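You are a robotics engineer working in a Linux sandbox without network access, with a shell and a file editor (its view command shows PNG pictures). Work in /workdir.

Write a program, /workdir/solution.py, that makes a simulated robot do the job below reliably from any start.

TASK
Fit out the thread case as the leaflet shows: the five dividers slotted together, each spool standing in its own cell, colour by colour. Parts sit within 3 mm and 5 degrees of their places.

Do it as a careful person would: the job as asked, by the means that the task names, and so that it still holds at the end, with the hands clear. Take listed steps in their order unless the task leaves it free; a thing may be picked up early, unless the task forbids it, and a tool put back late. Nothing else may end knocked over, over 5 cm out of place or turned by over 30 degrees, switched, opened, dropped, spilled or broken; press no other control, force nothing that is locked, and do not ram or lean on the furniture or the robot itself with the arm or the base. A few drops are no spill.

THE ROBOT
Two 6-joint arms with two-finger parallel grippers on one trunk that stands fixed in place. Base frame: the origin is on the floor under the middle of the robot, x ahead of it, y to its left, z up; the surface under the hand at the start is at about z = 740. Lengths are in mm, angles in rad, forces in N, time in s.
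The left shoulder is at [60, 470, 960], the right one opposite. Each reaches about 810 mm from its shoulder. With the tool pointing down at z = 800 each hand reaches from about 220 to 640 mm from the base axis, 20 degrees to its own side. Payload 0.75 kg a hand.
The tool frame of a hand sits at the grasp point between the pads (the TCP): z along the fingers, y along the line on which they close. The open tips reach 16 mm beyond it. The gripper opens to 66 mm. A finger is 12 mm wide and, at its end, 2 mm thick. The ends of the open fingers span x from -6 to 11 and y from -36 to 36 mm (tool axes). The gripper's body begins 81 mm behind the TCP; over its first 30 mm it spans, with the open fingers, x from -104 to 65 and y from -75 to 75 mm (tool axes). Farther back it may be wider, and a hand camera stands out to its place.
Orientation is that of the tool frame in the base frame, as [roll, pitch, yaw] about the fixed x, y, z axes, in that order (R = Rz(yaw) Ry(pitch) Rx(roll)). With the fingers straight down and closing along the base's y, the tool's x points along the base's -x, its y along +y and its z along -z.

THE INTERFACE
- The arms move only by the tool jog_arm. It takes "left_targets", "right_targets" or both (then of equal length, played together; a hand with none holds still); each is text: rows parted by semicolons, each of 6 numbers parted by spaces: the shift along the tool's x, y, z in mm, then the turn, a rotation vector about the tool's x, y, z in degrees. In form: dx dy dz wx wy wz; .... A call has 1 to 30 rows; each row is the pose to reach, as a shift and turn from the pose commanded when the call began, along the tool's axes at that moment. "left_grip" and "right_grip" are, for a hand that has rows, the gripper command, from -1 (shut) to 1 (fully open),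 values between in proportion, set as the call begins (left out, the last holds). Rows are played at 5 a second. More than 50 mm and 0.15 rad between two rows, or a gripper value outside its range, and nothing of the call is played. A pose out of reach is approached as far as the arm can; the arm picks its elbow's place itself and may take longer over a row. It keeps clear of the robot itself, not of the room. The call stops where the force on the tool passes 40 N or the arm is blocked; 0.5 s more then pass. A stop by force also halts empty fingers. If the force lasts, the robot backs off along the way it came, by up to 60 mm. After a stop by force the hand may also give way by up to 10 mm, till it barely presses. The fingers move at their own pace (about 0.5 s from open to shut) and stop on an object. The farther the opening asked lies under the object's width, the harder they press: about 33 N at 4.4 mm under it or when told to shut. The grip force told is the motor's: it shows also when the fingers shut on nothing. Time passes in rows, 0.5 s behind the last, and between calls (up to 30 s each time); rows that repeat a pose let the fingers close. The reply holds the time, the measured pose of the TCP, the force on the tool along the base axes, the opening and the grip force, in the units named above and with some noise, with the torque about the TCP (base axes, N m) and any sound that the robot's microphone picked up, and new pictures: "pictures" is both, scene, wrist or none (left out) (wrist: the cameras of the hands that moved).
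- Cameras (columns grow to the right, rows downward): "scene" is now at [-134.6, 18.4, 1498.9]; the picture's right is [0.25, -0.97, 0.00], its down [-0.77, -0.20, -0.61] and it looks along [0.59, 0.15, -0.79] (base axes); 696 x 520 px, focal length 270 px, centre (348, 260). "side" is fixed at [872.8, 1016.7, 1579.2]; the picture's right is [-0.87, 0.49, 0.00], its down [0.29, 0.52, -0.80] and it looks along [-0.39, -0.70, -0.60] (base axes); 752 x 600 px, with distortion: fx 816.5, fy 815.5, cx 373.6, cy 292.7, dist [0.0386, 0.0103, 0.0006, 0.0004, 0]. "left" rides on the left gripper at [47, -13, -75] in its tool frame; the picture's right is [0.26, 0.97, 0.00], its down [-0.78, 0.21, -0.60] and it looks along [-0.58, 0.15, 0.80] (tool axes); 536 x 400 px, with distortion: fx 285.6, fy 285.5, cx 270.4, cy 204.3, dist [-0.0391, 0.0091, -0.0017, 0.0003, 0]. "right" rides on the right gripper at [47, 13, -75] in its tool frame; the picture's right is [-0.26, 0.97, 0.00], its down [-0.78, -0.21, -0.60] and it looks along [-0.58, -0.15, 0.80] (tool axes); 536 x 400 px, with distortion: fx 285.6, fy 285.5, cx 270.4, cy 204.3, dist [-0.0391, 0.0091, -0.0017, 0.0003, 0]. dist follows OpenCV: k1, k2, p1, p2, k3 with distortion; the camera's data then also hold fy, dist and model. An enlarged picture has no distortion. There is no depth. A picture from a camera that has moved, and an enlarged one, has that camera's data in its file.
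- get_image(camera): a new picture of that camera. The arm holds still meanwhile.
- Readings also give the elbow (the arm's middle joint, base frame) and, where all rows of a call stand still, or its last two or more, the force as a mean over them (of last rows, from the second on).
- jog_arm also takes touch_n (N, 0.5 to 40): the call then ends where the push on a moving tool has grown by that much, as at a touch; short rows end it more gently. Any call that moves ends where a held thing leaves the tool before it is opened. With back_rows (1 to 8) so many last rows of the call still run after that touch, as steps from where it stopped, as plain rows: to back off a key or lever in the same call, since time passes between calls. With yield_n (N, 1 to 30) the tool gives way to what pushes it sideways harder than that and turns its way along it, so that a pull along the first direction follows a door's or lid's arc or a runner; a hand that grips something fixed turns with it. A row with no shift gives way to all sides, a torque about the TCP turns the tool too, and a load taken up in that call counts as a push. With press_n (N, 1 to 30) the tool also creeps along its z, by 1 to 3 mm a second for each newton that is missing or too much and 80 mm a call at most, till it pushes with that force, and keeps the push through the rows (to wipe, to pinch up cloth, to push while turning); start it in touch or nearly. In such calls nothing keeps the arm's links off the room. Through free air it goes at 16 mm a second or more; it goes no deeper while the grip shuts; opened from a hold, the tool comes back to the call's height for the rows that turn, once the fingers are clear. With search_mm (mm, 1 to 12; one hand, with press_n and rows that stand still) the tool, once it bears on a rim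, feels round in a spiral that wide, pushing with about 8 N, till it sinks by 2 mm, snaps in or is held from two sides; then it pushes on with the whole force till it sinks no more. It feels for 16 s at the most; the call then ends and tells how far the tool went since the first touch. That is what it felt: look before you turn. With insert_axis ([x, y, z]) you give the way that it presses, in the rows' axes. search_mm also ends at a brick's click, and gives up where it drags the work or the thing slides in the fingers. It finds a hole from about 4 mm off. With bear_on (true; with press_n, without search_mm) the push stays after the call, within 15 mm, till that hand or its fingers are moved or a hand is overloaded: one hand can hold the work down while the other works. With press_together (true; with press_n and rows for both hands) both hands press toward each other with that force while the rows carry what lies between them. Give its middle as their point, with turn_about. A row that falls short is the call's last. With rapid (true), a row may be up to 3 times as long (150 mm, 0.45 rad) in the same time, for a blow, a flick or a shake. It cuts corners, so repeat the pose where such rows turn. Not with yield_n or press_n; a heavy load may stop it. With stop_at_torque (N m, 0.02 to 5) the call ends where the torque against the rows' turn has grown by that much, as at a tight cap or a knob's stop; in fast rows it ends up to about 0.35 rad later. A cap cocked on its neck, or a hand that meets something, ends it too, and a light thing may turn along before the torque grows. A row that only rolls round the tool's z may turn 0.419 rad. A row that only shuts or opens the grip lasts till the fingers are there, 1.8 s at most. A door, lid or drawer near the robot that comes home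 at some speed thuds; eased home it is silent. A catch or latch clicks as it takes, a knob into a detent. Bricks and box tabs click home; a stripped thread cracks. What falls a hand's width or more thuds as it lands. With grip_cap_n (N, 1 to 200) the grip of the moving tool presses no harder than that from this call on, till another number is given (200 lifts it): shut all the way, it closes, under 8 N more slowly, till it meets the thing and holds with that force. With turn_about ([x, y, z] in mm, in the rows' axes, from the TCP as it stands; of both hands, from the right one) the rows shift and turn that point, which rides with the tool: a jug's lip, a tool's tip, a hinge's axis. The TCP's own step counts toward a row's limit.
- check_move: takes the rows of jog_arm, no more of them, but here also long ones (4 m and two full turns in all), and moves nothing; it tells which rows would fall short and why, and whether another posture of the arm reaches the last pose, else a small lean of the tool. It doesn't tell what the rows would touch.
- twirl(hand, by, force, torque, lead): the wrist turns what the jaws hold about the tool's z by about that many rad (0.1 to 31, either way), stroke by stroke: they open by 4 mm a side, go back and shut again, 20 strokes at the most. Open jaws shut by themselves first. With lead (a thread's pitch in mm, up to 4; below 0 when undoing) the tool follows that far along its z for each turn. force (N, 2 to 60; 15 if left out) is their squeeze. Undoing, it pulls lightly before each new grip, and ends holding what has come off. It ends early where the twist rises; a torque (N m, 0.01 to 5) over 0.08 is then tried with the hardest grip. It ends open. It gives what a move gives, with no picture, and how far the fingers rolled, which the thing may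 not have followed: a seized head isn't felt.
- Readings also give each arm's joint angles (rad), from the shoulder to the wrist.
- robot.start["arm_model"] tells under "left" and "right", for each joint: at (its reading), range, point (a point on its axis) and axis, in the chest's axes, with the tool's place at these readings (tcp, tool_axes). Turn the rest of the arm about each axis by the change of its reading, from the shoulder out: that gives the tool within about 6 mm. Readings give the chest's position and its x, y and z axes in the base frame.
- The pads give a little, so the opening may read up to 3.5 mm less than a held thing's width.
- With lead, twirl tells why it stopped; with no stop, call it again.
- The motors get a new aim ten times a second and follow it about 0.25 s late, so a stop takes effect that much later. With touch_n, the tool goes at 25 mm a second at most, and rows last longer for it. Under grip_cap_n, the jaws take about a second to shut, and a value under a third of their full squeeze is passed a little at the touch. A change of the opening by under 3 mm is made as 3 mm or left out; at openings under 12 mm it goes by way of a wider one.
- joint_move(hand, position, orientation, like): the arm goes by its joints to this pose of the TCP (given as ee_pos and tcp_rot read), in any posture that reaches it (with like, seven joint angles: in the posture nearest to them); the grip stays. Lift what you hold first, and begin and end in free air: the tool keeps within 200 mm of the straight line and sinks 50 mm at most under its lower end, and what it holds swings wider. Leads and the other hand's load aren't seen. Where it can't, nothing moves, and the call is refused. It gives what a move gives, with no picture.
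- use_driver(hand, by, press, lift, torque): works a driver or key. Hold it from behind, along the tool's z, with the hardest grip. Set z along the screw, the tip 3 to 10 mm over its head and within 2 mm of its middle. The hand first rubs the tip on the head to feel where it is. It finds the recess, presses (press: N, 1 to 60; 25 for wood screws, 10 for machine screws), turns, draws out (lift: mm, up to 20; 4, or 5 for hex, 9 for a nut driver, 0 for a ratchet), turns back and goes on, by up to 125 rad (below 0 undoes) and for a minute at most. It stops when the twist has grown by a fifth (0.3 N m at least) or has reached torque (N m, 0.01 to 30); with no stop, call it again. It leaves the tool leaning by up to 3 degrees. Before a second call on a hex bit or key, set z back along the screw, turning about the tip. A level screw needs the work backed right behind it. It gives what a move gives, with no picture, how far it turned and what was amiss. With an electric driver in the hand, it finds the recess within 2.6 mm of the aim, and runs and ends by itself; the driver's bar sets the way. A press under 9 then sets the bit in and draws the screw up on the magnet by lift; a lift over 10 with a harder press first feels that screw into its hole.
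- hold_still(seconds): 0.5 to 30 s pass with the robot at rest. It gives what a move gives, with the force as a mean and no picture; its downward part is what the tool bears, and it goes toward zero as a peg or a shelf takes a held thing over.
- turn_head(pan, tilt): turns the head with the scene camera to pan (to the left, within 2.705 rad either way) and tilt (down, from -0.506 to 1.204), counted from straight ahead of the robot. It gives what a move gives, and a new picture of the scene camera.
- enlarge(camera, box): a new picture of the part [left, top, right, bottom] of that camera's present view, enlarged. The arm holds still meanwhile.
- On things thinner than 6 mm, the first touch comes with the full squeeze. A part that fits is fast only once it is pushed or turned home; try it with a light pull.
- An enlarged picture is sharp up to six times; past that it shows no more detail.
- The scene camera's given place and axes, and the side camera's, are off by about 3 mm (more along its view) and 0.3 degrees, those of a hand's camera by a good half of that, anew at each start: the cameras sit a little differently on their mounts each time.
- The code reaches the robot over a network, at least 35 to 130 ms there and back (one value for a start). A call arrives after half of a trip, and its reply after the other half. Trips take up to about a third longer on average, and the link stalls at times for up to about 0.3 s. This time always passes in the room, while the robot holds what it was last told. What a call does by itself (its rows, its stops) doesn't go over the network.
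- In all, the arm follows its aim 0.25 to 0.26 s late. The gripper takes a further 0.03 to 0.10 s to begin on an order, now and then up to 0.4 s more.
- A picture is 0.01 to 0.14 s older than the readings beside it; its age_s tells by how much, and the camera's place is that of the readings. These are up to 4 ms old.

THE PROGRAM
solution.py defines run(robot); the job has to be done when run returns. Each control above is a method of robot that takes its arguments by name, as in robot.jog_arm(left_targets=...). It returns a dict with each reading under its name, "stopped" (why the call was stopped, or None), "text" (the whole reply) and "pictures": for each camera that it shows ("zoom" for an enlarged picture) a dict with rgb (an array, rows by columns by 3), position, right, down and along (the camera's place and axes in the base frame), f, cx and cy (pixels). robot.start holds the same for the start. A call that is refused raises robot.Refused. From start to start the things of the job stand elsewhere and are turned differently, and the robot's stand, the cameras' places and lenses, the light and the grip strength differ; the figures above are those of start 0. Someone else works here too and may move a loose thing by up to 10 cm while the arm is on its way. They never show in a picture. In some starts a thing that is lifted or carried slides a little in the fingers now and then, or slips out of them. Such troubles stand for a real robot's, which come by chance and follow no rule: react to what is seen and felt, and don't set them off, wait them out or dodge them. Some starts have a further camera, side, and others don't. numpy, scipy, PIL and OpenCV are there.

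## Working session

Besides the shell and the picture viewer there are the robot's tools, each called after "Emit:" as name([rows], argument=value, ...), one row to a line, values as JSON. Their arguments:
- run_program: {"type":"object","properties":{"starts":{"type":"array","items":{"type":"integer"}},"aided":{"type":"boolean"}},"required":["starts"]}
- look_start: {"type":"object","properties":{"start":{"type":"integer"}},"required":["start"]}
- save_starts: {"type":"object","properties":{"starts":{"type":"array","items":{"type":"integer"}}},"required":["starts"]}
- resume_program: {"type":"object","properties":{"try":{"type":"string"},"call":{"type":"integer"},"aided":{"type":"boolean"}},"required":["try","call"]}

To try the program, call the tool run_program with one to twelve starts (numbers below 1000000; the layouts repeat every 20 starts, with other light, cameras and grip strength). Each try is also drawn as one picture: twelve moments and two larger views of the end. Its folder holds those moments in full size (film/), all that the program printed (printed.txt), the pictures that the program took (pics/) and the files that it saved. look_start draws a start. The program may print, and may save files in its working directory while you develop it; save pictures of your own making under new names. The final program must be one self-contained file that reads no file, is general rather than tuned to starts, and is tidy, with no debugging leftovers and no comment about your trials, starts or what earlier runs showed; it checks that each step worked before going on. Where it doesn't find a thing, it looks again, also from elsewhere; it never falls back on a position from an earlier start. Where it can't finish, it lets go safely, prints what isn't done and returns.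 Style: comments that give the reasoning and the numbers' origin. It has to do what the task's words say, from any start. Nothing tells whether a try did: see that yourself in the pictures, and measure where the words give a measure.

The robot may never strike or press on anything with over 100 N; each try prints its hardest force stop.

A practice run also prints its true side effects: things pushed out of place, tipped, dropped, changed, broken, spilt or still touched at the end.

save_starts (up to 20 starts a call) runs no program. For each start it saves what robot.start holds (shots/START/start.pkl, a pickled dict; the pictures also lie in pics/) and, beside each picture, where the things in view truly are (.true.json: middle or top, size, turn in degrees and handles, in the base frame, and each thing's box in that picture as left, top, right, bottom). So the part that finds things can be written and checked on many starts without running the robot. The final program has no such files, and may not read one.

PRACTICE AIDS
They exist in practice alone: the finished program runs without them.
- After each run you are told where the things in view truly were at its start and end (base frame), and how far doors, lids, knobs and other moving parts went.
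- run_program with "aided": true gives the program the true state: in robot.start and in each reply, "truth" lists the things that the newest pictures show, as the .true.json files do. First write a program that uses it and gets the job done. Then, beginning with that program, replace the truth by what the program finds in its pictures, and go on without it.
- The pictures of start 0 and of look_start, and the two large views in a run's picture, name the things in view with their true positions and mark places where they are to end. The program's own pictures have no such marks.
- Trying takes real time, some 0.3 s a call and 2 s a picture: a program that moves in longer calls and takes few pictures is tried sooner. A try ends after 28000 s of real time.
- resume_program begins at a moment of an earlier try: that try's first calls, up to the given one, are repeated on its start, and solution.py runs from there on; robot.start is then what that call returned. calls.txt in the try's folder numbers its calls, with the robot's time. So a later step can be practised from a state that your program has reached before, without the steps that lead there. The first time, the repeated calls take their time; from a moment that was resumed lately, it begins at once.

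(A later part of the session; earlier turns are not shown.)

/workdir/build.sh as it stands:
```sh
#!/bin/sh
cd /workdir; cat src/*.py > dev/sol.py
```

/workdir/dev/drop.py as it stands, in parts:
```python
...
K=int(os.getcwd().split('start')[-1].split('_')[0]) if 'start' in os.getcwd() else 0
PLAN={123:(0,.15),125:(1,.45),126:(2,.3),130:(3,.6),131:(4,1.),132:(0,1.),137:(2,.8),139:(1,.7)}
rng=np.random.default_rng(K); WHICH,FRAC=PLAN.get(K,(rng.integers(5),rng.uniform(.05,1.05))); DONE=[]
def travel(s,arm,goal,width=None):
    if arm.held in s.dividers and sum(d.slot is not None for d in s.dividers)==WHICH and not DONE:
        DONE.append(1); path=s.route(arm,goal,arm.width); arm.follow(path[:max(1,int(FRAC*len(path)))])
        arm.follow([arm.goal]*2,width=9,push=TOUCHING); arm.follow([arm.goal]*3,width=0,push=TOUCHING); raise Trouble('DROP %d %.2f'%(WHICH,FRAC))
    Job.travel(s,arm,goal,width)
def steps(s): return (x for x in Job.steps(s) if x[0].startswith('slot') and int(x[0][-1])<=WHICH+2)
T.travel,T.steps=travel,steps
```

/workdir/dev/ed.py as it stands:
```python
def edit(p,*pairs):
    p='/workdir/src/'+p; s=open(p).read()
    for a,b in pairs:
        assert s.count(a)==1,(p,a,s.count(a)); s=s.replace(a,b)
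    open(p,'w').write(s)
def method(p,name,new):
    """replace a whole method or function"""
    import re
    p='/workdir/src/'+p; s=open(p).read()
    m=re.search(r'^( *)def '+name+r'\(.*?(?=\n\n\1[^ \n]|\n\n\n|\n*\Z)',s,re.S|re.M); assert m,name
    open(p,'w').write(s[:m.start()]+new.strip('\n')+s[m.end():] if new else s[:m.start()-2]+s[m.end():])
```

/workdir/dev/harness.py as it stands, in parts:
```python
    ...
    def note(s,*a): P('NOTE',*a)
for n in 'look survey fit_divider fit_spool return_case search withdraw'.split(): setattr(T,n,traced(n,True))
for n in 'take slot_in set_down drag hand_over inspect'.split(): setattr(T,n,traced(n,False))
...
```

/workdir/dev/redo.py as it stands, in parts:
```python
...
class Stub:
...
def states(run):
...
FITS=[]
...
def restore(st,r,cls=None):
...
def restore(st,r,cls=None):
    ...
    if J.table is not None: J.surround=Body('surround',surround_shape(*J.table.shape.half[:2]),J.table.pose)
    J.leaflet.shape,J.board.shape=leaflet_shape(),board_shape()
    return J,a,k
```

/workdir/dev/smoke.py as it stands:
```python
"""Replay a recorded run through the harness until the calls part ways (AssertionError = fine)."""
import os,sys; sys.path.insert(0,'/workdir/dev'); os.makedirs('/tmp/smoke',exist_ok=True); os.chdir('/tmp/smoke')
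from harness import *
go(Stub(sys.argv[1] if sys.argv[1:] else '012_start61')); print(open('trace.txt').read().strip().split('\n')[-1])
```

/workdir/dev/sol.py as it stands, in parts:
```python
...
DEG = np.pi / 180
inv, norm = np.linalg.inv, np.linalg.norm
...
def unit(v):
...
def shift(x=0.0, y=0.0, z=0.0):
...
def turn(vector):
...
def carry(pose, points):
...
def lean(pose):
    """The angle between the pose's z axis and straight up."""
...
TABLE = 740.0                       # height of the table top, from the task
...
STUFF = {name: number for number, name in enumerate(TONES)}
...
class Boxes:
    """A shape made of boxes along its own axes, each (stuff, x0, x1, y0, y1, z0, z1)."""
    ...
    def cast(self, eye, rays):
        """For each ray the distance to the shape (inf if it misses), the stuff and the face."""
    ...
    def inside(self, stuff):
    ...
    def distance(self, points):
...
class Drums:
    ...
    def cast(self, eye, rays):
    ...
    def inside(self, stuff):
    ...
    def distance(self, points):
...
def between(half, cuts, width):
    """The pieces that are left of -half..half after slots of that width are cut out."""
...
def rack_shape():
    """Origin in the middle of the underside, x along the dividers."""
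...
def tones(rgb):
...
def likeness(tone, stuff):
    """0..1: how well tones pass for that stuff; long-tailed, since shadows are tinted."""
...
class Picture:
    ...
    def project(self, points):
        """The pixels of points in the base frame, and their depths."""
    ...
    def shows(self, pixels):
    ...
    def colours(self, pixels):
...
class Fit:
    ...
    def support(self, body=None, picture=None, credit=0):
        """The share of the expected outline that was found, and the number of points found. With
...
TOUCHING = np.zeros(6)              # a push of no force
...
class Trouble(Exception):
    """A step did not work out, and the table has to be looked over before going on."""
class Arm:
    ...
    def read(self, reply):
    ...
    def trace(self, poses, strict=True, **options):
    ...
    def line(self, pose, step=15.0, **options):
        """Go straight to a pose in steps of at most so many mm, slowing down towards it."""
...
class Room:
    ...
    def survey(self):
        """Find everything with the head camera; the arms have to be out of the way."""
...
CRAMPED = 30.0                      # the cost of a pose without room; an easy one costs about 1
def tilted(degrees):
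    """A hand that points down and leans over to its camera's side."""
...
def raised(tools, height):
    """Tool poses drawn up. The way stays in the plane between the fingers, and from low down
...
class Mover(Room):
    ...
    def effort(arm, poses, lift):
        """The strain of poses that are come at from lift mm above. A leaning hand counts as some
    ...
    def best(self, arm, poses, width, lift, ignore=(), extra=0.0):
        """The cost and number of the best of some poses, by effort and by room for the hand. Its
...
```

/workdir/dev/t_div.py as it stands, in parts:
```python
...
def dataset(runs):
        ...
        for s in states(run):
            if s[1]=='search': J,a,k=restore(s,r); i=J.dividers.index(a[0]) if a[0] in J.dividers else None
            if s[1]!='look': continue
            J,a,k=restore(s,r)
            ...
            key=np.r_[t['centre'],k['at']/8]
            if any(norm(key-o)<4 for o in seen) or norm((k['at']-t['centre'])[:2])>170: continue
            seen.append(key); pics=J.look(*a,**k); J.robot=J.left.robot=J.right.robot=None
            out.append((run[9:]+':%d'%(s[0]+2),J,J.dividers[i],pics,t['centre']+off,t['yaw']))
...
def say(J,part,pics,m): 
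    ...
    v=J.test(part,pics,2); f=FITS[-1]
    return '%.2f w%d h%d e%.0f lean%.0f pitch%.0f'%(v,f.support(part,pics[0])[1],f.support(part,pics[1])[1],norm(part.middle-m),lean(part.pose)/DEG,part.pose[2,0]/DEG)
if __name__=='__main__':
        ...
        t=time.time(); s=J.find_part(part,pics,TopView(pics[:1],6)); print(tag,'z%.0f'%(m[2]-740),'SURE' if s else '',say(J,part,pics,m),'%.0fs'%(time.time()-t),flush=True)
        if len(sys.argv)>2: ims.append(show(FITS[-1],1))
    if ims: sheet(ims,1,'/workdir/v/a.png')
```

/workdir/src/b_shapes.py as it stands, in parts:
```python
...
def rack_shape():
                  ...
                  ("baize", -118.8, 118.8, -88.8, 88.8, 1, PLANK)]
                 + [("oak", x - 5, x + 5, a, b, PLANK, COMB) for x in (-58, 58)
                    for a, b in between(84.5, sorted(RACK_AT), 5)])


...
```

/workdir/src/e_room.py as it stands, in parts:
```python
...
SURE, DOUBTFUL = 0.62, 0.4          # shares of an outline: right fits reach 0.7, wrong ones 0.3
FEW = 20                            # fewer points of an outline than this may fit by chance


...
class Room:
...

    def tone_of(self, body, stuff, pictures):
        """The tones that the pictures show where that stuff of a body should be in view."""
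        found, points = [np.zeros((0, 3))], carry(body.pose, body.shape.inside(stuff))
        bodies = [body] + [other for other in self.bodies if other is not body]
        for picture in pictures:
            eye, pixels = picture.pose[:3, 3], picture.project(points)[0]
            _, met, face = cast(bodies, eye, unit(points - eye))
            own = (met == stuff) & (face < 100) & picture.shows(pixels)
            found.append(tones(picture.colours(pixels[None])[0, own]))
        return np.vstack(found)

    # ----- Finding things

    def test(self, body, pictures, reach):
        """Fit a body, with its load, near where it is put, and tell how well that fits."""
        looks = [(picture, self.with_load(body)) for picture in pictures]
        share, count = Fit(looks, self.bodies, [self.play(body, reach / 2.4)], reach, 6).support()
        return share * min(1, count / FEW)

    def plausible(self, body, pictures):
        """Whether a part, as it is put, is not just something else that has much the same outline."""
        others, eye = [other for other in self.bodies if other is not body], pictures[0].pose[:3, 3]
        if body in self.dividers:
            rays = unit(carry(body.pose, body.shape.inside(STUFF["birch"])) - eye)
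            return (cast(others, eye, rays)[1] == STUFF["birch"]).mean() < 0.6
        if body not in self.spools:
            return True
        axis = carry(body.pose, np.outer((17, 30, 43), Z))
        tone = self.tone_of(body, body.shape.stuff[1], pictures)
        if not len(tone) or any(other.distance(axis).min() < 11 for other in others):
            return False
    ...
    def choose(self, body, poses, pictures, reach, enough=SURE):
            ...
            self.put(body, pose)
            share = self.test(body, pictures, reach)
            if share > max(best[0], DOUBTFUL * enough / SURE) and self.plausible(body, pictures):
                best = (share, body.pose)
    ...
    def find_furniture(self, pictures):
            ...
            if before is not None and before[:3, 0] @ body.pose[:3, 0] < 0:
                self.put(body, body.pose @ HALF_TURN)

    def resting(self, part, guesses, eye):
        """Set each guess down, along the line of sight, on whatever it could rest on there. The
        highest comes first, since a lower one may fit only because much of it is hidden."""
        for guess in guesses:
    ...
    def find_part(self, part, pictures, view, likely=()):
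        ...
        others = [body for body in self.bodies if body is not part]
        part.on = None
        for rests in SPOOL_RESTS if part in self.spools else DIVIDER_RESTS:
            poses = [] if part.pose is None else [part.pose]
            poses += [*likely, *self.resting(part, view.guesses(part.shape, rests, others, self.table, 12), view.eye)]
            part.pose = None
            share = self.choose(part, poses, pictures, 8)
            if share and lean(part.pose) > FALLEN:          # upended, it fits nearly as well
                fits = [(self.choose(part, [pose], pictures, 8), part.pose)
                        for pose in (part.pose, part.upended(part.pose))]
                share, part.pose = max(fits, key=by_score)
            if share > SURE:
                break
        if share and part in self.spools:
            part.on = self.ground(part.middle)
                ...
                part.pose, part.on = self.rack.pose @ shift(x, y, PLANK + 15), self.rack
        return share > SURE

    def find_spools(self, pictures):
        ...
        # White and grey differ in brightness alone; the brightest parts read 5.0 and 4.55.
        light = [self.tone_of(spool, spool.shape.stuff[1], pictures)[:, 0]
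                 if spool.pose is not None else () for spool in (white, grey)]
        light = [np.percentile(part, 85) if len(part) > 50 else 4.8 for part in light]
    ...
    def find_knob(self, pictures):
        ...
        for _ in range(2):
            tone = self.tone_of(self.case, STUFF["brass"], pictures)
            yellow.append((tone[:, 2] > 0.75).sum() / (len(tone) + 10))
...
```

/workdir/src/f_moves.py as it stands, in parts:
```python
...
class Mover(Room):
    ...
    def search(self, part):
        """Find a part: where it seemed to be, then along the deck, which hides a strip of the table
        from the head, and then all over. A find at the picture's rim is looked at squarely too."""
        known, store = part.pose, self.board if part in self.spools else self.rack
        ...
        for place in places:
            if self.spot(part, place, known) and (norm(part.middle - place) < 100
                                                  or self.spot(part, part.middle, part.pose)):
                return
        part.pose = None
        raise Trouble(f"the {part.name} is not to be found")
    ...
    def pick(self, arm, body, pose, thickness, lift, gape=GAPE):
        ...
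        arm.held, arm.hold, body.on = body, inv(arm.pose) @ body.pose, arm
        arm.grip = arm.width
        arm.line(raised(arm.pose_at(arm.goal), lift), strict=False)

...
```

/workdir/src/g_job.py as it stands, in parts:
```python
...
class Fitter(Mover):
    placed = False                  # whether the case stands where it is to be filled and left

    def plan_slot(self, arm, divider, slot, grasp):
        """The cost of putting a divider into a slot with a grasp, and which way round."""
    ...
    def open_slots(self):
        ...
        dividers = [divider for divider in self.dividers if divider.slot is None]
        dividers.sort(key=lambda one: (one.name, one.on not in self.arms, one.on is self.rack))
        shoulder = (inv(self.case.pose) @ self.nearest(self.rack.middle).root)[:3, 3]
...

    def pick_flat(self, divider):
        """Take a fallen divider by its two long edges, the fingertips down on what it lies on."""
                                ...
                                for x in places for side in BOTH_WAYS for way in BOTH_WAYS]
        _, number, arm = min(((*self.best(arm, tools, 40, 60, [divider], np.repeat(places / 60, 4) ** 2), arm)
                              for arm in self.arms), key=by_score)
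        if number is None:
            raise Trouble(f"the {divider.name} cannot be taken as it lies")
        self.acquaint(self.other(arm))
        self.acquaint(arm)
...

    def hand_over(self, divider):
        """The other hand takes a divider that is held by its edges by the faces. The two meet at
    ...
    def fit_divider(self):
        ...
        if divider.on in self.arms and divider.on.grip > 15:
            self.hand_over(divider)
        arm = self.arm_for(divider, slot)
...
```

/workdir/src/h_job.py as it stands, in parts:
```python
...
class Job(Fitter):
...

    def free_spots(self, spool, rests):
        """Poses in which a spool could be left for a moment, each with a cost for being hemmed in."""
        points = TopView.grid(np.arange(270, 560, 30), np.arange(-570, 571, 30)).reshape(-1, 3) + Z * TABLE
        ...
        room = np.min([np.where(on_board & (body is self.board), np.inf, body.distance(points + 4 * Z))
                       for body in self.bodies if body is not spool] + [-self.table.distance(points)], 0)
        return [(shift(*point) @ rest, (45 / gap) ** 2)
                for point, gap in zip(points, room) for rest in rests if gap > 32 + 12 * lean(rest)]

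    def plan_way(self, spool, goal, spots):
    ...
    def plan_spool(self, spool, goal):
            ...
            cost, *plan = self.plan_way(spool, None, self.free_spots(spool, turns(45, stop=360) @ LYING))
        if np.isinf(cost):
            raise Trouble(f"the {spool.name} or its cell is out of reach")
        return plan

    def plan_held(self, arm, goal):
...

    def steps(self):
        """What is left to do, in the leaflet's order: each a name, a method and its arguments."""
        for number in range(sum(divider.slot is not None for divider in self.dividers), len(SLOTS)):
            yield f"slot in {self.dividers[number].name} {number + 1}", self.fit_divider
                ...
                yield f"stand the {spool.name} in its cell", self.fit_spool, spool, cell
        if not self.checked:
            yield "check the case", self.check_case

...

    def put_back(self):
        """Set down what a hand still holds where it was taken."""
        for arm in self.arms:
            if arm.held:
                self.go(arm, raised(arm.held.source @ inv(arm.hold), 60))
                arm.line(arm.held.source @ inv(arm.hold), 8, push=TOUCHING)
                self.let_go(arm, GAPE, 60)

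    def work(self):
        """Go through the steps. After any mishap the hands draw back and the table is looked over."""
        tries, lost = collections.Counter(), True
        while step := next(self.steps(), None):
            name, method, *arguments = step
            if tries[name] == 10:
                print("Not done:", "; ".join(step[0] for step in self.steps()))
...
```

```bash
cd /workdir/dev && python3 - <<'EOF'
from ed import *
method('e_room.py','tone_of','''
    def tone_of(self, body, stuff, pictures):
        """The tones that the pictures show where that stuff of a body should be in view, and the
        stuffs that would be seen there without the body."""
        seen, behind, points = [], [], carry(body.pose, body.shape.inside(stuff))
        others = [other for other in self.bodies if other is not body]
        for picture in pictures:
            eye, pixels = picture.pose[:3, 3], picture.project(points)[0]
            _, met, face = cast([body] + others, eye, unit(points - eye))
            own = (met == stuff) & (face < 100) & picture.shows(pixels)
            seen.append(tones(picture.colours(pixels[None])[0, own]))
            behind.append(cast(others, eye, unit(points[own] - eye))[1])
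        return np.vstack(seen), np.concatenate(behind)
''')
edit('e_room.py',
('''        others, eye = [other for other in self.bodies if other is not body], pictures[0].pose[:3, 3]
        if body in self.dividers:
            rays = unit(carry(body.pose, body.shape.inside(STUFF["birch"])) - eye)
            return (cast(others, eye, rays)[1] == STUFF["birch"]).mean() < 0.6
''','''        others, birch = [other for other in self.bodies if other is not body], STUFF["birch"]
        if body in self.dividers:
            points = carry(body.pose, body.shape.inside(birch))
            room = np.min([points[:, 2] - TABLE] + [other.distance(points) for other in others], 0)
            tone, behind = self.tone_of(body, birch, pictures)
            votes = np.sign(likeness(tone, birch) - likeness(tone, behind))
            self.last = ((room < -1.5).mean(), votes.mean(), (votes < 0).mean(), (likeness(tone, birch) > 0.4).mean())
            return (room < -1.5).mean() < 0.1 and votes.sum() > 0.2 * len(votes)
'''),
('''        tone = self.tone_of(body, body.shape.stuff[1], pictures)
''','''        tone, _ = self.tone_of(body, body.shape.stuff[1], pictures)
'''),
('pictures)[:, 0]\n','pictures)[0][:, 0]\n'),
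('tone = self.tone_of(self.case,','tone, _ = self.tone_of(self.case,'),
('''        part.on = None
        for rests in SPOOL_RESTS if part in self.spools else DIVIDER_RESTS:
            poses = [] if part.pose is None else [part.pose]
            poses += [*likely, *self.resting(part, view.guesses(part.shape, rests, others, self.table, 12), view.eye)]
            part.pose = None
''','''        part.on = None
        for rests in SPOOL_RESTS if part in self.spools else DIVIDER_RESTS:
            guesses = view.guesses(part.shape, rests, others, self.table, 12)
            poses = [] if part.pose is None else [part.pose]
            poses += [*likely, *self.resting(part, guesses, view.eye)]
            part.pose, likely = None, ()
'''),
('''            if share > SURE:
                break
        if share and part in self.spools''','''            if share > SURE + 0.2 * (part in self.dividers):    # a wrong roll keeps half of its edges
                break
        if share and part in self.spools'''))
s=open('t_div.py').read()
s=s.replace(" or norm((k['at']-t['centre'])[:2])>170","").replace("else None\n","else None; known=a[0].pose\n").replace("seen.append(key); pics=J.look(*a,**k);","seen.append(key); pics=J.look(*a,**k); J.dividers[i].pose=known;")
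s=s.replace("part.pose[2,0]/DEG)","part.pose[2,0]/DEG)+(J.plausible(part,pics),' '+str(np.round(getattr(J,'last',0),2)))[1]")
open('t_div.py','w').write(s)
EOF
cd ..; ./build.sh; cd dev; rm div016.pkl; python3 t_div.py 016
```

```text
123:68 z8 SURE 0.92 w105 h168 e1 lean64 pitch0 [0.   0.59 0.   0.97] 2s
125:104 z7 SURE 0.67 w7 h45 e29 lean40 pitch-3 [0.   0.21 0.1  0.65] 3s
125:107 z7 SURE 0.88 w91 h147 e1 lean70 pitch-0 [0.   0.94 0.   1.  ] 2s
125:158 z6 SURE 0.86 w111 h152 e1 lean71 pitch-0 [0.   0.96 0.   0.99] 0s
125:181 z2 SURE 0.86 w81 h109 e2 lean98 pitch-0 [0.05 0.88 0.   0.99] 0s
126:142 z8 SURE 0.90 w99 h139 e2 lean87 pitch4 [0.   0.94 0.   0.95] 2s
126:155 z8 SURE 0.88 w86 h146 e11 lean88 pitch5 [0.   0.93 0.01 0.94] 0s
126:238 z27 SURE 0.88 w59 h103 e1 lean1 pitch-0 [0.   0.9  0.03 0.47] 0s
130:177 z2 SURE 0.90 w113 h151 e0 lean90 pitch0 [0.   1.   0.   0.98] 2s
131:229 z46 SURE 0.72 w27 h105 e366 lean139 pitch-1 [0.   0.71 0.14 0.73] 3s
131:272 z46 SURE 0.65 w52 h116 e367 lean139 pitch-0 [0.   0.68 0.15 0.56] 3s
131:315 z46 SURE 0.63 w51 h110 e341 lean139 pitch-0 [0.   0.67 0.16 0.55] 3s
131:430 z46 SURE 0.63 w49 h114 e382 lean138 pitch-0 [0.   0.66 0.16 0.55] 3s
132:47 z30 SURE 0.83 w89 h129 e8 lean123 pitch8 [0.09 0.96 0.02 0.85] 0s
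137:130 z57 SURE 0.64 w29 h75 e209 lean138 pitch-5 [0.01 0.49 0.2  0.44] 4s
137:169 z57 SURE 0.89 w26 h70 e248 lean1 pitch0 [0.01 1.   0.   0.82] 1s
137:231 z57 SURE 0.70 w45 h91 e205 lean42 pitch0 [0.01 0.62 0.13 0.53] 4s
139:104 z2 SURE 0.95 w151 h219 e0 lean90 pitch-0 [0.   1.   0.   0.97] 3s
```

```bash
cd /workdir/dev; sed -i "s|ims.append(show(FITS\[-1\],1))|ims.append(show(FITS[-1],.7))|; s|sheet(ims,1,|sheet(ims,2,|" t_div.py; python3 t_div.py 016 131:229 137:130 137:169 126:155 132:47 >/dev/null
```

```text
(no output)
```

View /workdir/v/a.png

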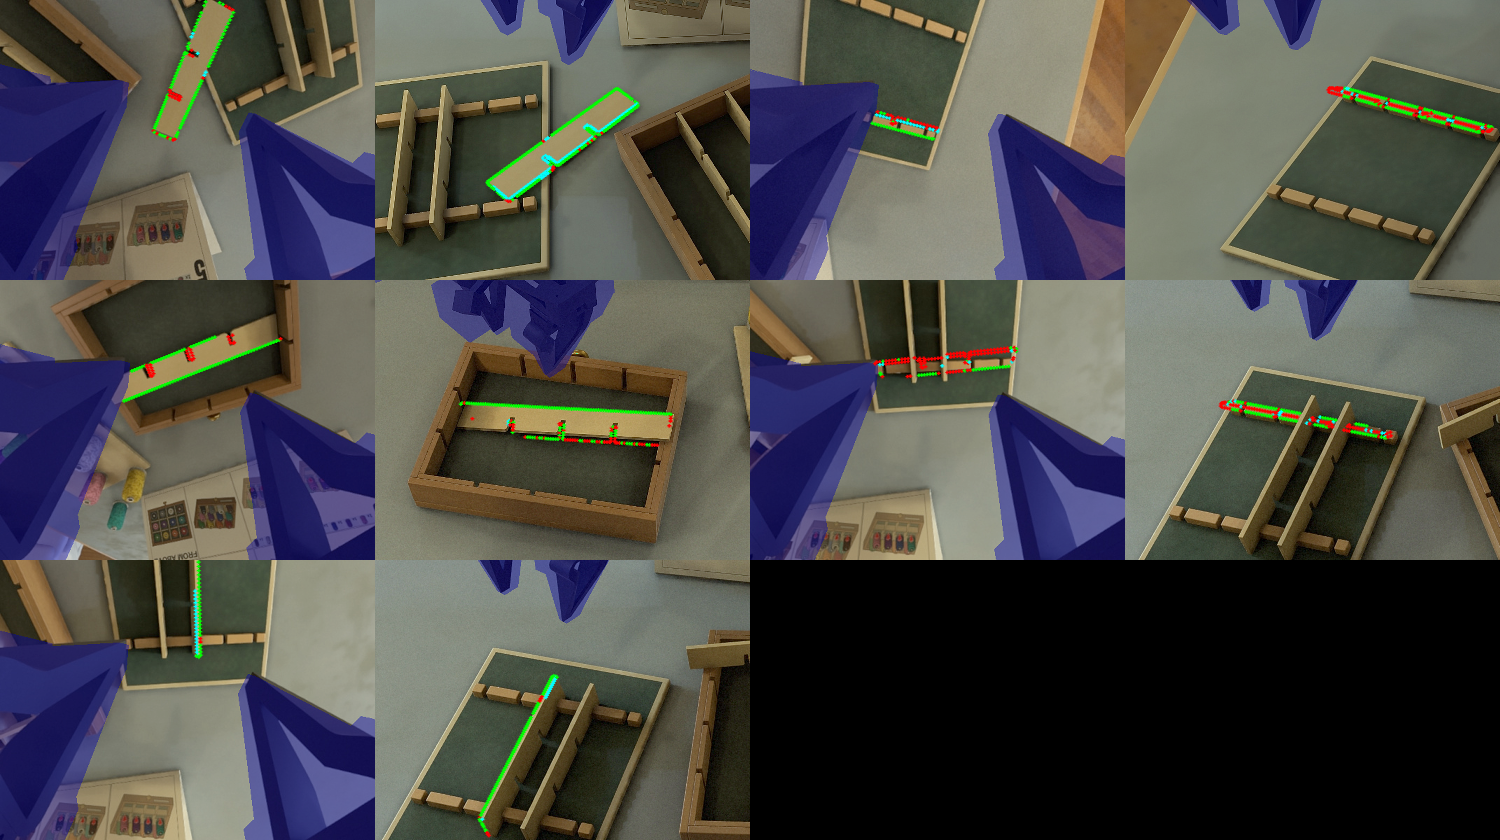

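```bash
cd /workdir/dev && python3 - <<'EOF'
from ed import *
edit('e_room.py',
('''            self.last = ((room < -1.5).mean(), votes.mean(), (votes < 0).mean(), (likeness(tone, birch) > 0.4).mean())
''',''),
('''        part.on = None
        for rests''','''        part.on = None
        enough = SURE if part in self.spools else 0.8       # long straight edges often fit by chance
        for rests'''),
('self.choose(part, poses, pictures, 8)','self.choose(part, poses, pictures, 8, enough)'),
('self.choose(part, [pose], pictures, 8)','self.choose(part, [pose], pictures, 8, enough)'),
('if share > SURE + 0.2 * (part in self.dividers):    # a wrong roll keeps half of its edges','if share > enough and lean(part.pose) < FALLEN:'),
('        return share > SURE\n','        return share > enough\n'))
edit('f_moves.py',
('''            if self.spot(part, place, known) and (norm(part.middle - place) < 100
                                                  or self.spot(part, part.middle, part.pose)):
                return
''','''            sure = self.spot(part, place, known)
            if part.pose is not None and norm((part.middle - place)[:2]) > 60:
                sure = self.spot(part, part.middle, part.pose)
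            if sure:
                return
'''),
("A find at the picture's rim is looked at squarely too.","What shows off to one side is then looked at squarely."))
EOF
cd ..; ./build.sh; cd dev; cat > t_rack.py <<'EOF'
from t_div import *
for f in glob.glob('/workdir/v/*.png'): os.remove(f)
for tag,J,part,pics,m,yaw in get('016'):
    part.pose=None; J.rack.shape=rack_shape()
    print(tag,*[np.median(J.tone_of(J.rack,J.rack.shape.stuff[-1],[p])[0],0).round(2) for p in pics],end=' ')
    if tag=='131:229':
        J.test(J.rack,pics,3); sheet([draw(p,FITS[-1].edges,s)[y:y+600,x:x+750] for p,s,x,y in zip(pics,(2.5,1.8),(50,480),(0,160))],2,'/workdir/v/a.png')
EOF
python3 t_rack.py 2>/dev/null
```

```text
123:68 [4.32 0.23 0.45] [3.57 0.28 0.6 ] 125:104 [3.98 0.25 0.54] [3.66 0.28 0.63] 125:107 [ 3.39 -0.03  0.48] [3.76 0.27 0.65] 125:158 [3.28 0.02 0.49] [3.82 0.28 0.64] 125:181 [ 3.44 -0.02  0.47] [3.57 0.26 0.68] 126:142 [4.27 0.25 0.49] [3.59 0.24 0.54] 126:155 [4.33 0.28 0.54] [3.53 0.24 0.53] 126:238 [nan nan nan] [nan nan nan] 130:177 [nan nan nan] [3.6  0.24 0.61] 131:229 [4.61 0.25 0.51] [3.75 0.23 0.53] 131:272 [ 3.68 -0.12  0.35] [3.78 0.23 0.53] 131:315 [ 3.61 -0.11  0.35] [3.79 0.23 0.53] 131:430 [ 3.68 -0.11  0.36] [3.78 0.23 0.53] 132:47 [nan nan nan] [nan nan nan] 137:130 [ 3.67 -0.02  0.5 ] [3.66 0.28 0.6 ] 137:169 [ 3.63 -0.01  0.51] [3.65 0.27 0.58] 137:231 [ 3.52 -0.01  0.53] [3.6  0.28 0.57] 139:104 [3.21 0.09 0.44] [3.64 0.3  0.7 ] 
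```

View /workdir/v/a.png

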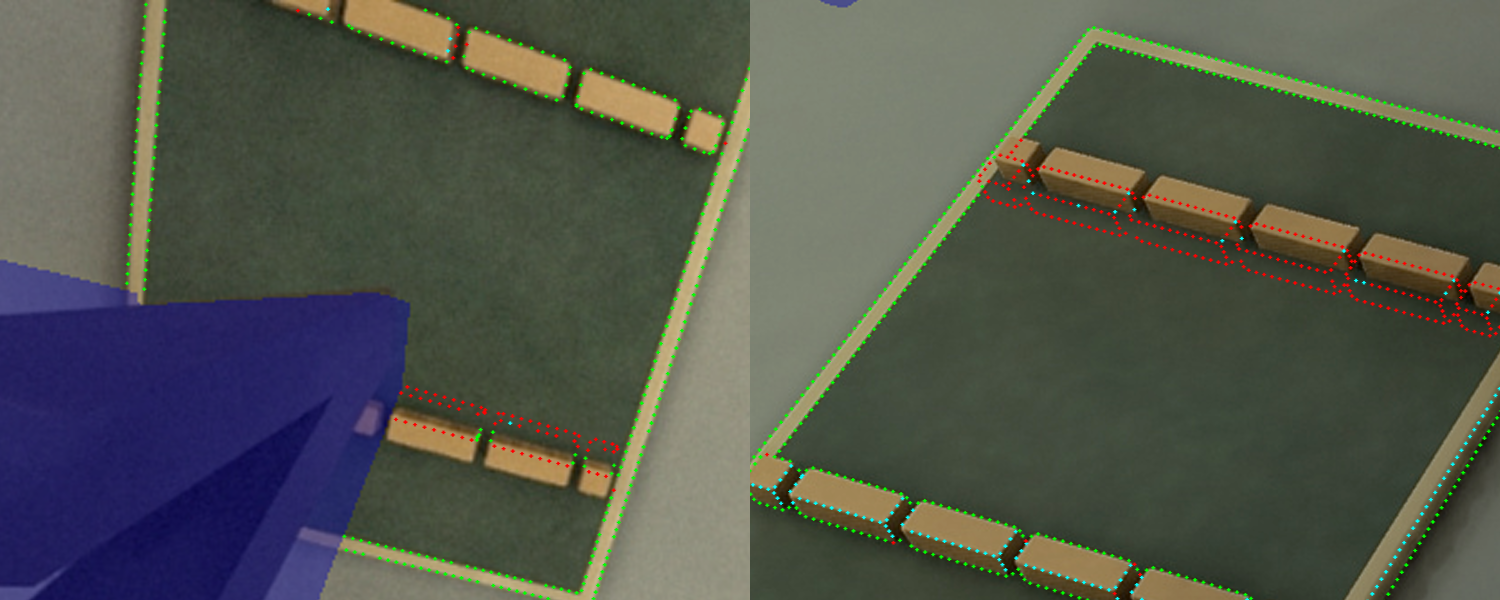

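```bash
cd /workdir/dev && python3 - <<'EOF' 2>/dev/null
from t_div import *
D=[d for d in get('016') if d[0] in ('131:229','123:68','126:142','125:107','137:130')]
def shape(a,b): return Boxes([("birch", -124.8, 124.8, -94.8, 94.8, 0, PLANK - 0.5),("baize", -118.8, 118.8, -88.8, 88.8, 1, PLANK)]+ [("birch", x - 5, x + 5, p, q, PLANK, COMB) for x in (a, b) for p, q in between(84.5, sorted(RACK_AT), 5)])
for tag,J,part,pics,m,yaw in D:
    part.pose=None; P=J.rack.pose@(HALF_TURN if J.rack.pose[0,0]<0 else np.eye(4)); J.rack.pose=P; o=[]
    for a,b in ((-58,58),(-58,64),(-58,65),(-58,66),(-58,67),(-57,65),(-59,65),(-65,58)):
        J.rack.shape=shape(a,b); J.put(J.rack,P); J.test(J.rack,pics,2); o.append(int(100*FITS[-1].support(J.rack)[0]))
    print(tag,o)
EOF
```

```text
123:68 [53, 55, 61, 64, 62, 54, 59, 39]
125:107 [73, 73, 83, 87, 85, 77, 82, 68]
126:142 [81, 87, 91, 93, 91, 86, 91, 69]
131:229 [80, 86, 93, 97, 96, 81, 93, 61]
137:130 [78, 81, 88, 95, 93, 83, 92, 69]
```

```bash
cd /workdir/dev && python3 - <<'EOF'
from ed import *
edit('b_shapes.py',('[("oak", x - 5, x + 5, a, b, PLANK, COMB) for x in (-58, 58)','[("birch", x - 5, x + 5, a, b, PLANK, COMB) for x in (-58, 66)'))
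edit('e_room.py',('''                self.put(body, body.pose @ HALF_TURN)

    def resting''','''                self.put(body, body.pose @ HALF_TURN)
            elif before is None and body is self.rack:      # its two bars are not evenly placed
                self.choose(body, body.pose @ BOTH_WAYS, pictures, 4, 0.7)

    def resting'''))
edit('g_job.py',
('''to be filled and left
''','''to be filled and left
    hemmed_in = None                # a part that the fingers cannot get round as things stand
'''),
('(one.name, one.on not in self.arms, one.on is self.rack))','(one.name, one.on not in self.arms, one.missed,\n                                       one.on is self.rack))'),
('''        _, number, arm = min(((*self.best(arm, tools, 40, 60, [divider], np.repeat(places / 60, 4) ** 2), arm)
                              for arm in self.arms), key=by_score)
        if number is None:
            raise Trouble(f"the {divider.name} cannot be taken as it lies")
''','''        extra = np.repeat(places / 60, 4) ** 2
        cost, number, arm = min(((*self.best(arm, tools, 40, 60, [divider], extra), arm)
                                 for arm in self.arms), key=by_score)
        self.need_room(divider, cost)
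'''),
('''    def pick_flat(''','''    def need_room(self, part, cost):
        """A cramped grasp is tried only after making room has not helped."""
        if np.isinf(cost) or cost > CRAMPED and part.missed < 2:
            self.hemmed_in = part
            part.missed += 1
            raise Trouble(f"the {part.name} cannot be taken as it lies")

    def pick_flat('''),
('            self.hand_over(divider)','            self.hand_over(divider, slot)'))
method('g_job.py','hand_over','''
    def hand_over(self, divider, slot):
        """The other hand takes a divider that is held by its edges by the faces, towards its other
        end. The two meet at right angles, each leaning by 45 degrees."""
        giver, taker = divider.on, self.other(divider.on)
        grasps = [shift(26 * (divider.shape.half[0] > 100), 0, 11) @ tilted(tilt) for tilt in LEANS]
        onward = [min(self.plan_slot(taker, divider, slot, grasp)[0], 12) for grasp in grasps]
        grasps = BOTH_WAYS[int(inv(giver.hold)[0, 3] > 0)] @ grasps
        meetings = np.array([shift(x, y, TABLE + 160) @ yaw @ turn(X * roll * DEG)
                             for x in (340, 410, 480) for y in (-60, 0, 60)
                             for yaw in turns(15, stop=360) for roll in (45, -45)])
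        extra = self.effort(giver, meetings @ inv(giver.hold), 60)[:, None] + onward
        _, number = self.best(taker, np.concatenate(meetings[:, None] @ grasps), 30, 60, [divider],
                              extra.ravel())
        if number is None:
            raise Trouble(f"the hands cannot meet to pass the {divider.name}")
        meeting, grasp = divmod(number, len(grasps))
        self.go(giver, meetings[meeting] @ inv(giver.hold))
        self.look(giver, divider, wide=True)
        self.pick(taker, divider, divider.pose @ grasps[grasp], 4, 60, 26)
''')
edit('h_job.py',
('''                for point, gap in zip(points, room) for rest in rests if gap > 32 + 12 * lean(rest)]''',
'''                for point, gap in zip(points, room) for rest in rests
                if gap > part.shape.radius - 3 + 12 * lean(rest)]'''),
('def free_spots(self, spool, rests):\n        """Poses in which a spool','def free_spots(self, part, rests):\n        """Poses in which a part'),
('for body in self.bodies if body is not spool] + [-self.table','for body in self.bodies if body is not part] + [-self.table'),
('''        if np.isinf(cost):
            raise Trouble(f"the {spool.name} or its cell is out of reach")
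        return plan
''','''        self.need_room(spool, cost)
        return plan
'''),
('''    def steps(self):
        """What is left to do, in the leaflet's order: each a name, a method and its arguments."""
''','''    def make_room(self):
        """Move away whichever loose thing is nearest to the part that is hemmed in."""
        part, self.hemmed_in = self.hemmed_in, None
        if part.pose is None:
            return
        points = carry(part.pose, part.shape.outline(Z, 9)[0])
        loose = [spool for spool in self.spools if spool in self.parts and spool.slot is None]
        gap, body = min(((body.distance(points).min(), body) for body in (self.case, *loose)
                         if body is not part), key=by_score)
        if gap < 30 and body is not self.case:
            arm, tool, gape, place = self.plan_spool(body, None)
            self.acquaint(arm)
            self.pick(arm, body, tool, THREAD, 70, gape)
            self.set_down(arm, place)
        elif gap < 30 and self.ground(part.middle) is not self.case:
            self.drag(max((shift(*25 * way[:3, 0]) @ self.case.pose for way in turns(15, stop=360)),
                          key=self.case_room))

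    def steps(self):
        """What is left to do, in the leaflet's order: each a name, a method and its arguments."""
        if self.hemmed_in:
            yield f"make room round the {self.hemmed_in.name}", self.make_room
'''),
('''        if not self.checked:
''','''        if self.placed and not self.at_home(self.case.pose):
            yield "put the case back", self.return_case
        if not self.checked:
'''))
method('h_job.py','put_back','''
    def put_back(self):
        """Set down what a hand still holds: where it was taken, or else on a free spot."""
        for arm in (arm for arm in self.arms if arm.held):
            rests = SPOOL_RESTS if arm.held in self.spools else DIVIDER_RESTS
            rests = [way @ rest for kind in rests for rest in kind[::3] for way in BOTH_WAYS]
            spots = [arm.held.source] + [pose for pose, _ in self.free_spots(arm.held, rests)]
            tools = np.array(spots) @ inv(arm.hold)
            extra = uneven(tools) + 10 * (np.arange(len(spots)) > 0)
            tool = tools[self.best(arm, tools, arm.width + 8, 60, (), extra)[1] or 0]
            self.go(arm, raised(tool, 60))
            arm.line(tool, 8, push=TOUCHING)
            self.let_go(arm, 8, 60)
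''')
EOF
cd ..; ./build.sh; python3 dev/smoke.py 2>&1 | tail -2; cd dev; sed -i "s/for tag,J,part,pics,m,yaw in D:/&\n        J.rack.shape=rack_shape(); J.rack.pose=J.rack.pose@BOTH_WAYS[int(J.rack.pose[0,0]<0)]/; s/+(J.plausible(part,pics),.*//" t_div.py; python3 t_div.py 016
```

```text
AssertionError((29, 'jog_arm', 'enlarge'))
[28] END t=52 cpu 8 real 8 offs 76.4 137.4 152.7
123:68 z8 SURE 0.93 w106 h163 e1 lean64 pitch-0 3s
125:104 z7 SURE 0.82 w8 h70 e28 lean30 pitch0 3s
125:107 z7 SURE 0.87 w91 h145 e1 lean69 pitch-0 3s
125:158 z6 SURE 0.87 w111 h153 e1 lean71 pitch-0 3s
125:181 z2 SURE 0.88 w90 h115 e1 lean90 pitch-0 4s
126:142 z8 SURE 0.90 w99 h139 e2 lean87 pitch4 3s
126:155 z8 SURE 0.89 w85 h147 e11 lean88 pitch5 3s
126:238 z27 SURE 0.88 w59 h103 e1 lean1 pitch-0 0s
130:177 z2 SURE 0.90 w113 h151 e0 lean90 pitch0 2s
131:229 z46  - 1s
131:272 z46  - 2s
131:315 z46  - 2s
131:430 z46  - 2s
132:47 z30 SURE 0.82 w87 h129 e8 lean122 pitch8 4s
137:130 z57  - 3s
137:169 z57 SURE 0.93 w2 h49 e107 lean3 pitch-0 1s
137:231 z57  - 3s
139:104 z2 SURE 0.95 w151 h219 e0 lean90 pitch-0 3s
```

```bash
cd /workdir/dev && python3 - <<'EOF'
from ed import *
edit('h_job.py',('''        if self.placed and not self.at_home(self.case.pose):
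            yield "put the case back", self.return_case
''',''),
('''            self.drag(max((shift(*25 * way[:3, 0]) @ self.case.pose for way in turns(15, stop=360)),
                          key=self.case_room))
''','''            nearby = [shift(*40 * way[:3, 0]) @ self.case.pose for way in turns(15, stop=360)]
            self.drag(max(self.case_places([37], (0, -18, 18)) if self.placed else nearby,
                          key=self.case_room))
'''))
edit('f_moves.py',('        arm.grip = arm.width\n','        arm.grip, body.missed = arm.width, 0\n'))
s=open('redo.py').read()
s=s.replace("    J.leaflet.shape,","    if J.rack.pose is not None and J.rack.pose[0,0]<0: J.rack.pose=J.rack.pose@HALF_TURN\n    J.leaflet.shape,")
open('redo.py','w').write(s)
EOF
cd ..; ./build.sh; cd dev; cat > t_dsurv.py <<'EOF'
"""the first survey after a divider was lost"""
from redo import *
for run in sys.argv[1:]:
    r=Stub(run); L={l[0]:l[3] for l in r.L}
    for s in [s for s in states(run) if s[1]=='survey'][1:]:
        J,a,k=restore(s,r); lost=[d for d in J.dividers if d.pose is None]
        if not lost: continue
        t0=time.time(); Z0=Room.zoom; P=[]; Room.zoom=lambda *a:(P.append(Z0(*a)),P[-1])[1]; J.survey(); Room.zoom=Z0; d=lost[0]
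        T=[L[i]['truth'] for i in L if i<=r.n and len(L[i].get('truth',()))>=15 and 'divider' in str(L[i]['truth'][5])][-1]
        off=carry(J.case.pose,(0,-9,21))-T[0]['centre']
        print(run[9:],'%.0fs'%(time.time()-t0),'-' if d.pose is None else 'e%.0f lean%.0f %s %.2f %d'%(min(norm(d.middle-off-t['centre']) for t in T[1:6]),lean(d.pose)/DEG,d.on and d.on.name,J.test(d,P,2),FITS[-1].support()[1]),'others',[round(float(J.test(o,P,2)),2) for o in J.dividers if o is not d and o.on is J.rack]); break
EOF
python3 t_dsurv.py 016_start{123,125,126,130,131,132,137,139} 012_start67 011_start49
```

```text
123 6s e11 lean120 None 0.97 177 others [0.94, 0.98, 0.97, 0.93]
125 5s e7 lean72 None 0.90 156 others [0.94, 0.96, 0.97]
126 4s e579 lean135 None 0.87 66 others [0.94, 0.96]
130 5s e3 lean98 None 0.93 154 others [0.94]
131 2s e24 lean3 None 0.91 72 others []
132 6s e9 lean130 None 0.80 136 others [0.92, 0.96, 0.94, 0.95]
137 1s e1 lean0 rack 0.95 129 others [0.96, 0.96]
139 6s e3 lean82 None 0.88 213 others [0.95, 0.96, 0.95]
67 2s e3 lean0 rack 0.96 177 others [0.95, 0.97, 0.96, 0.98]
49 1s e0 lean0 rack 0.97 176 others [0.97, 0.96, 0.96, 0.98]
```

```bash
cd /workdir/dev && python3 - <<'EOF'
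from ed import *
edit('e_room.py',('FEW = 20                            # fewer points of an outline than this may fit by chance\n',''),
('count / FEW)','count / self.few(body))'),('< FEW:','< self.few(body):'),
('''    def test(self''','''    def few(self, body):
        """Fewer points of its outline than this may fit by chance."""
        return 100 if body in self.dividers else 20

    def test(self'''))
s=open('drop.py').read()
s=s.replace("(rng.integers(5),rng.uniform(.05,1.05))","(K%4,rng.uniform(0,.25))").replace("139:(1,.7)}","139:(1,.7),143:(0,.15),159:(1,.7),151:(2,1.)}").replace("<=WHICH+2","<=WHICH+1+(WHICH>1)")
s=s.replace("def steps(s): return (x for x in Job.steps(s) if x[0].startswith('slot') and int(x[0][-1])<=WHICH+1+(WHICH>1))",
"def steps(s): return (x for x in Job.steps(s) if not DONE or DONE[0].slot is None)").replace("DONE.append(1)","DONE.append(arm.held)")
open('drop.py','w').write(s)
s=open('harness.py').read().replace("return_case search","return_case make_room search"); open('harness.py','w').write(s)
EOF
cd ..; ./build.sh; python3 dev/smoke.py 2>&1 | tail -2; cat > dev/story.sh <<'EOF'
#!/bin/bash
for d in /workdir/runs/$1_*; do echo -n "== ${d##*start} "; sed -n '/!!/,$p' $d/trace.txt | grep '!!\|HAND_OVER\|TAKE.*case\|MAKE_ROOM\|Error\|line \|END' | sed 's/While trying to [^:]*://; s/ divider//g; s/(stopped in row//; s/the force on the tool passed its limit//; s/ cpu.*//' | cut -c1-75 | uniq -f1 | head -${2:-14} | tr -s ' ' | tr '\n' ';'; echo; done
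EOF
chmod +x dev/story.sh; cd dev; python3 t_dsurv.py 016_start{126,131}
```

```text
AssertionError((29, 'jog_arm', 'enlarge'))
[28] END t=52 cpu 9 real 8 offs 76.4 137.4 152.7
126 5s e10 lean10 None 0.75 111 others [0.62, 0.64]
131 1s e348 lean0 rack 0.00 2 others []
```

```bash
cd /workdir/dev && python3 - <<'EOF'
from ed import *
method('e_room.py','few','')
edit('e_room.py',
('''    def test(self, body, pictures, reach):
        """Fit a body, with its load, near where it is put, and tell how well that fits."""''',
'''    def test(self, body, pictures, reach, few=1):
        """Fit a body, with its load, near where it is put, and tell how well that fits. It counts
        for less if it rests on so few points that they may fit by chance."""'''),
('count / self.few(body))','count / few)'),('< self.few(body):','< 12:'),
('share = self.test(body, pictures, reach)\n','share = self.test(body, pictures, reach, 80 if body in self.dividers else 20)\n'))
EOF
cd ..; ./build.sh; python3 dev/smoke.py 2>&1 | tail -2; cd dev; python3 t_dsurv.py 016_start{126,131}
```

```text
AssertionError((29, 'jog_arm', 'enlarge'))
[28] END t=52 cpu 8 real 8 offs 76.4 137.4 152.7
126 4s e10 lean10 None 0.75 111 others [0.94, 0.96]
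131 5s e24 lean3 None 0.91 72 others []
```

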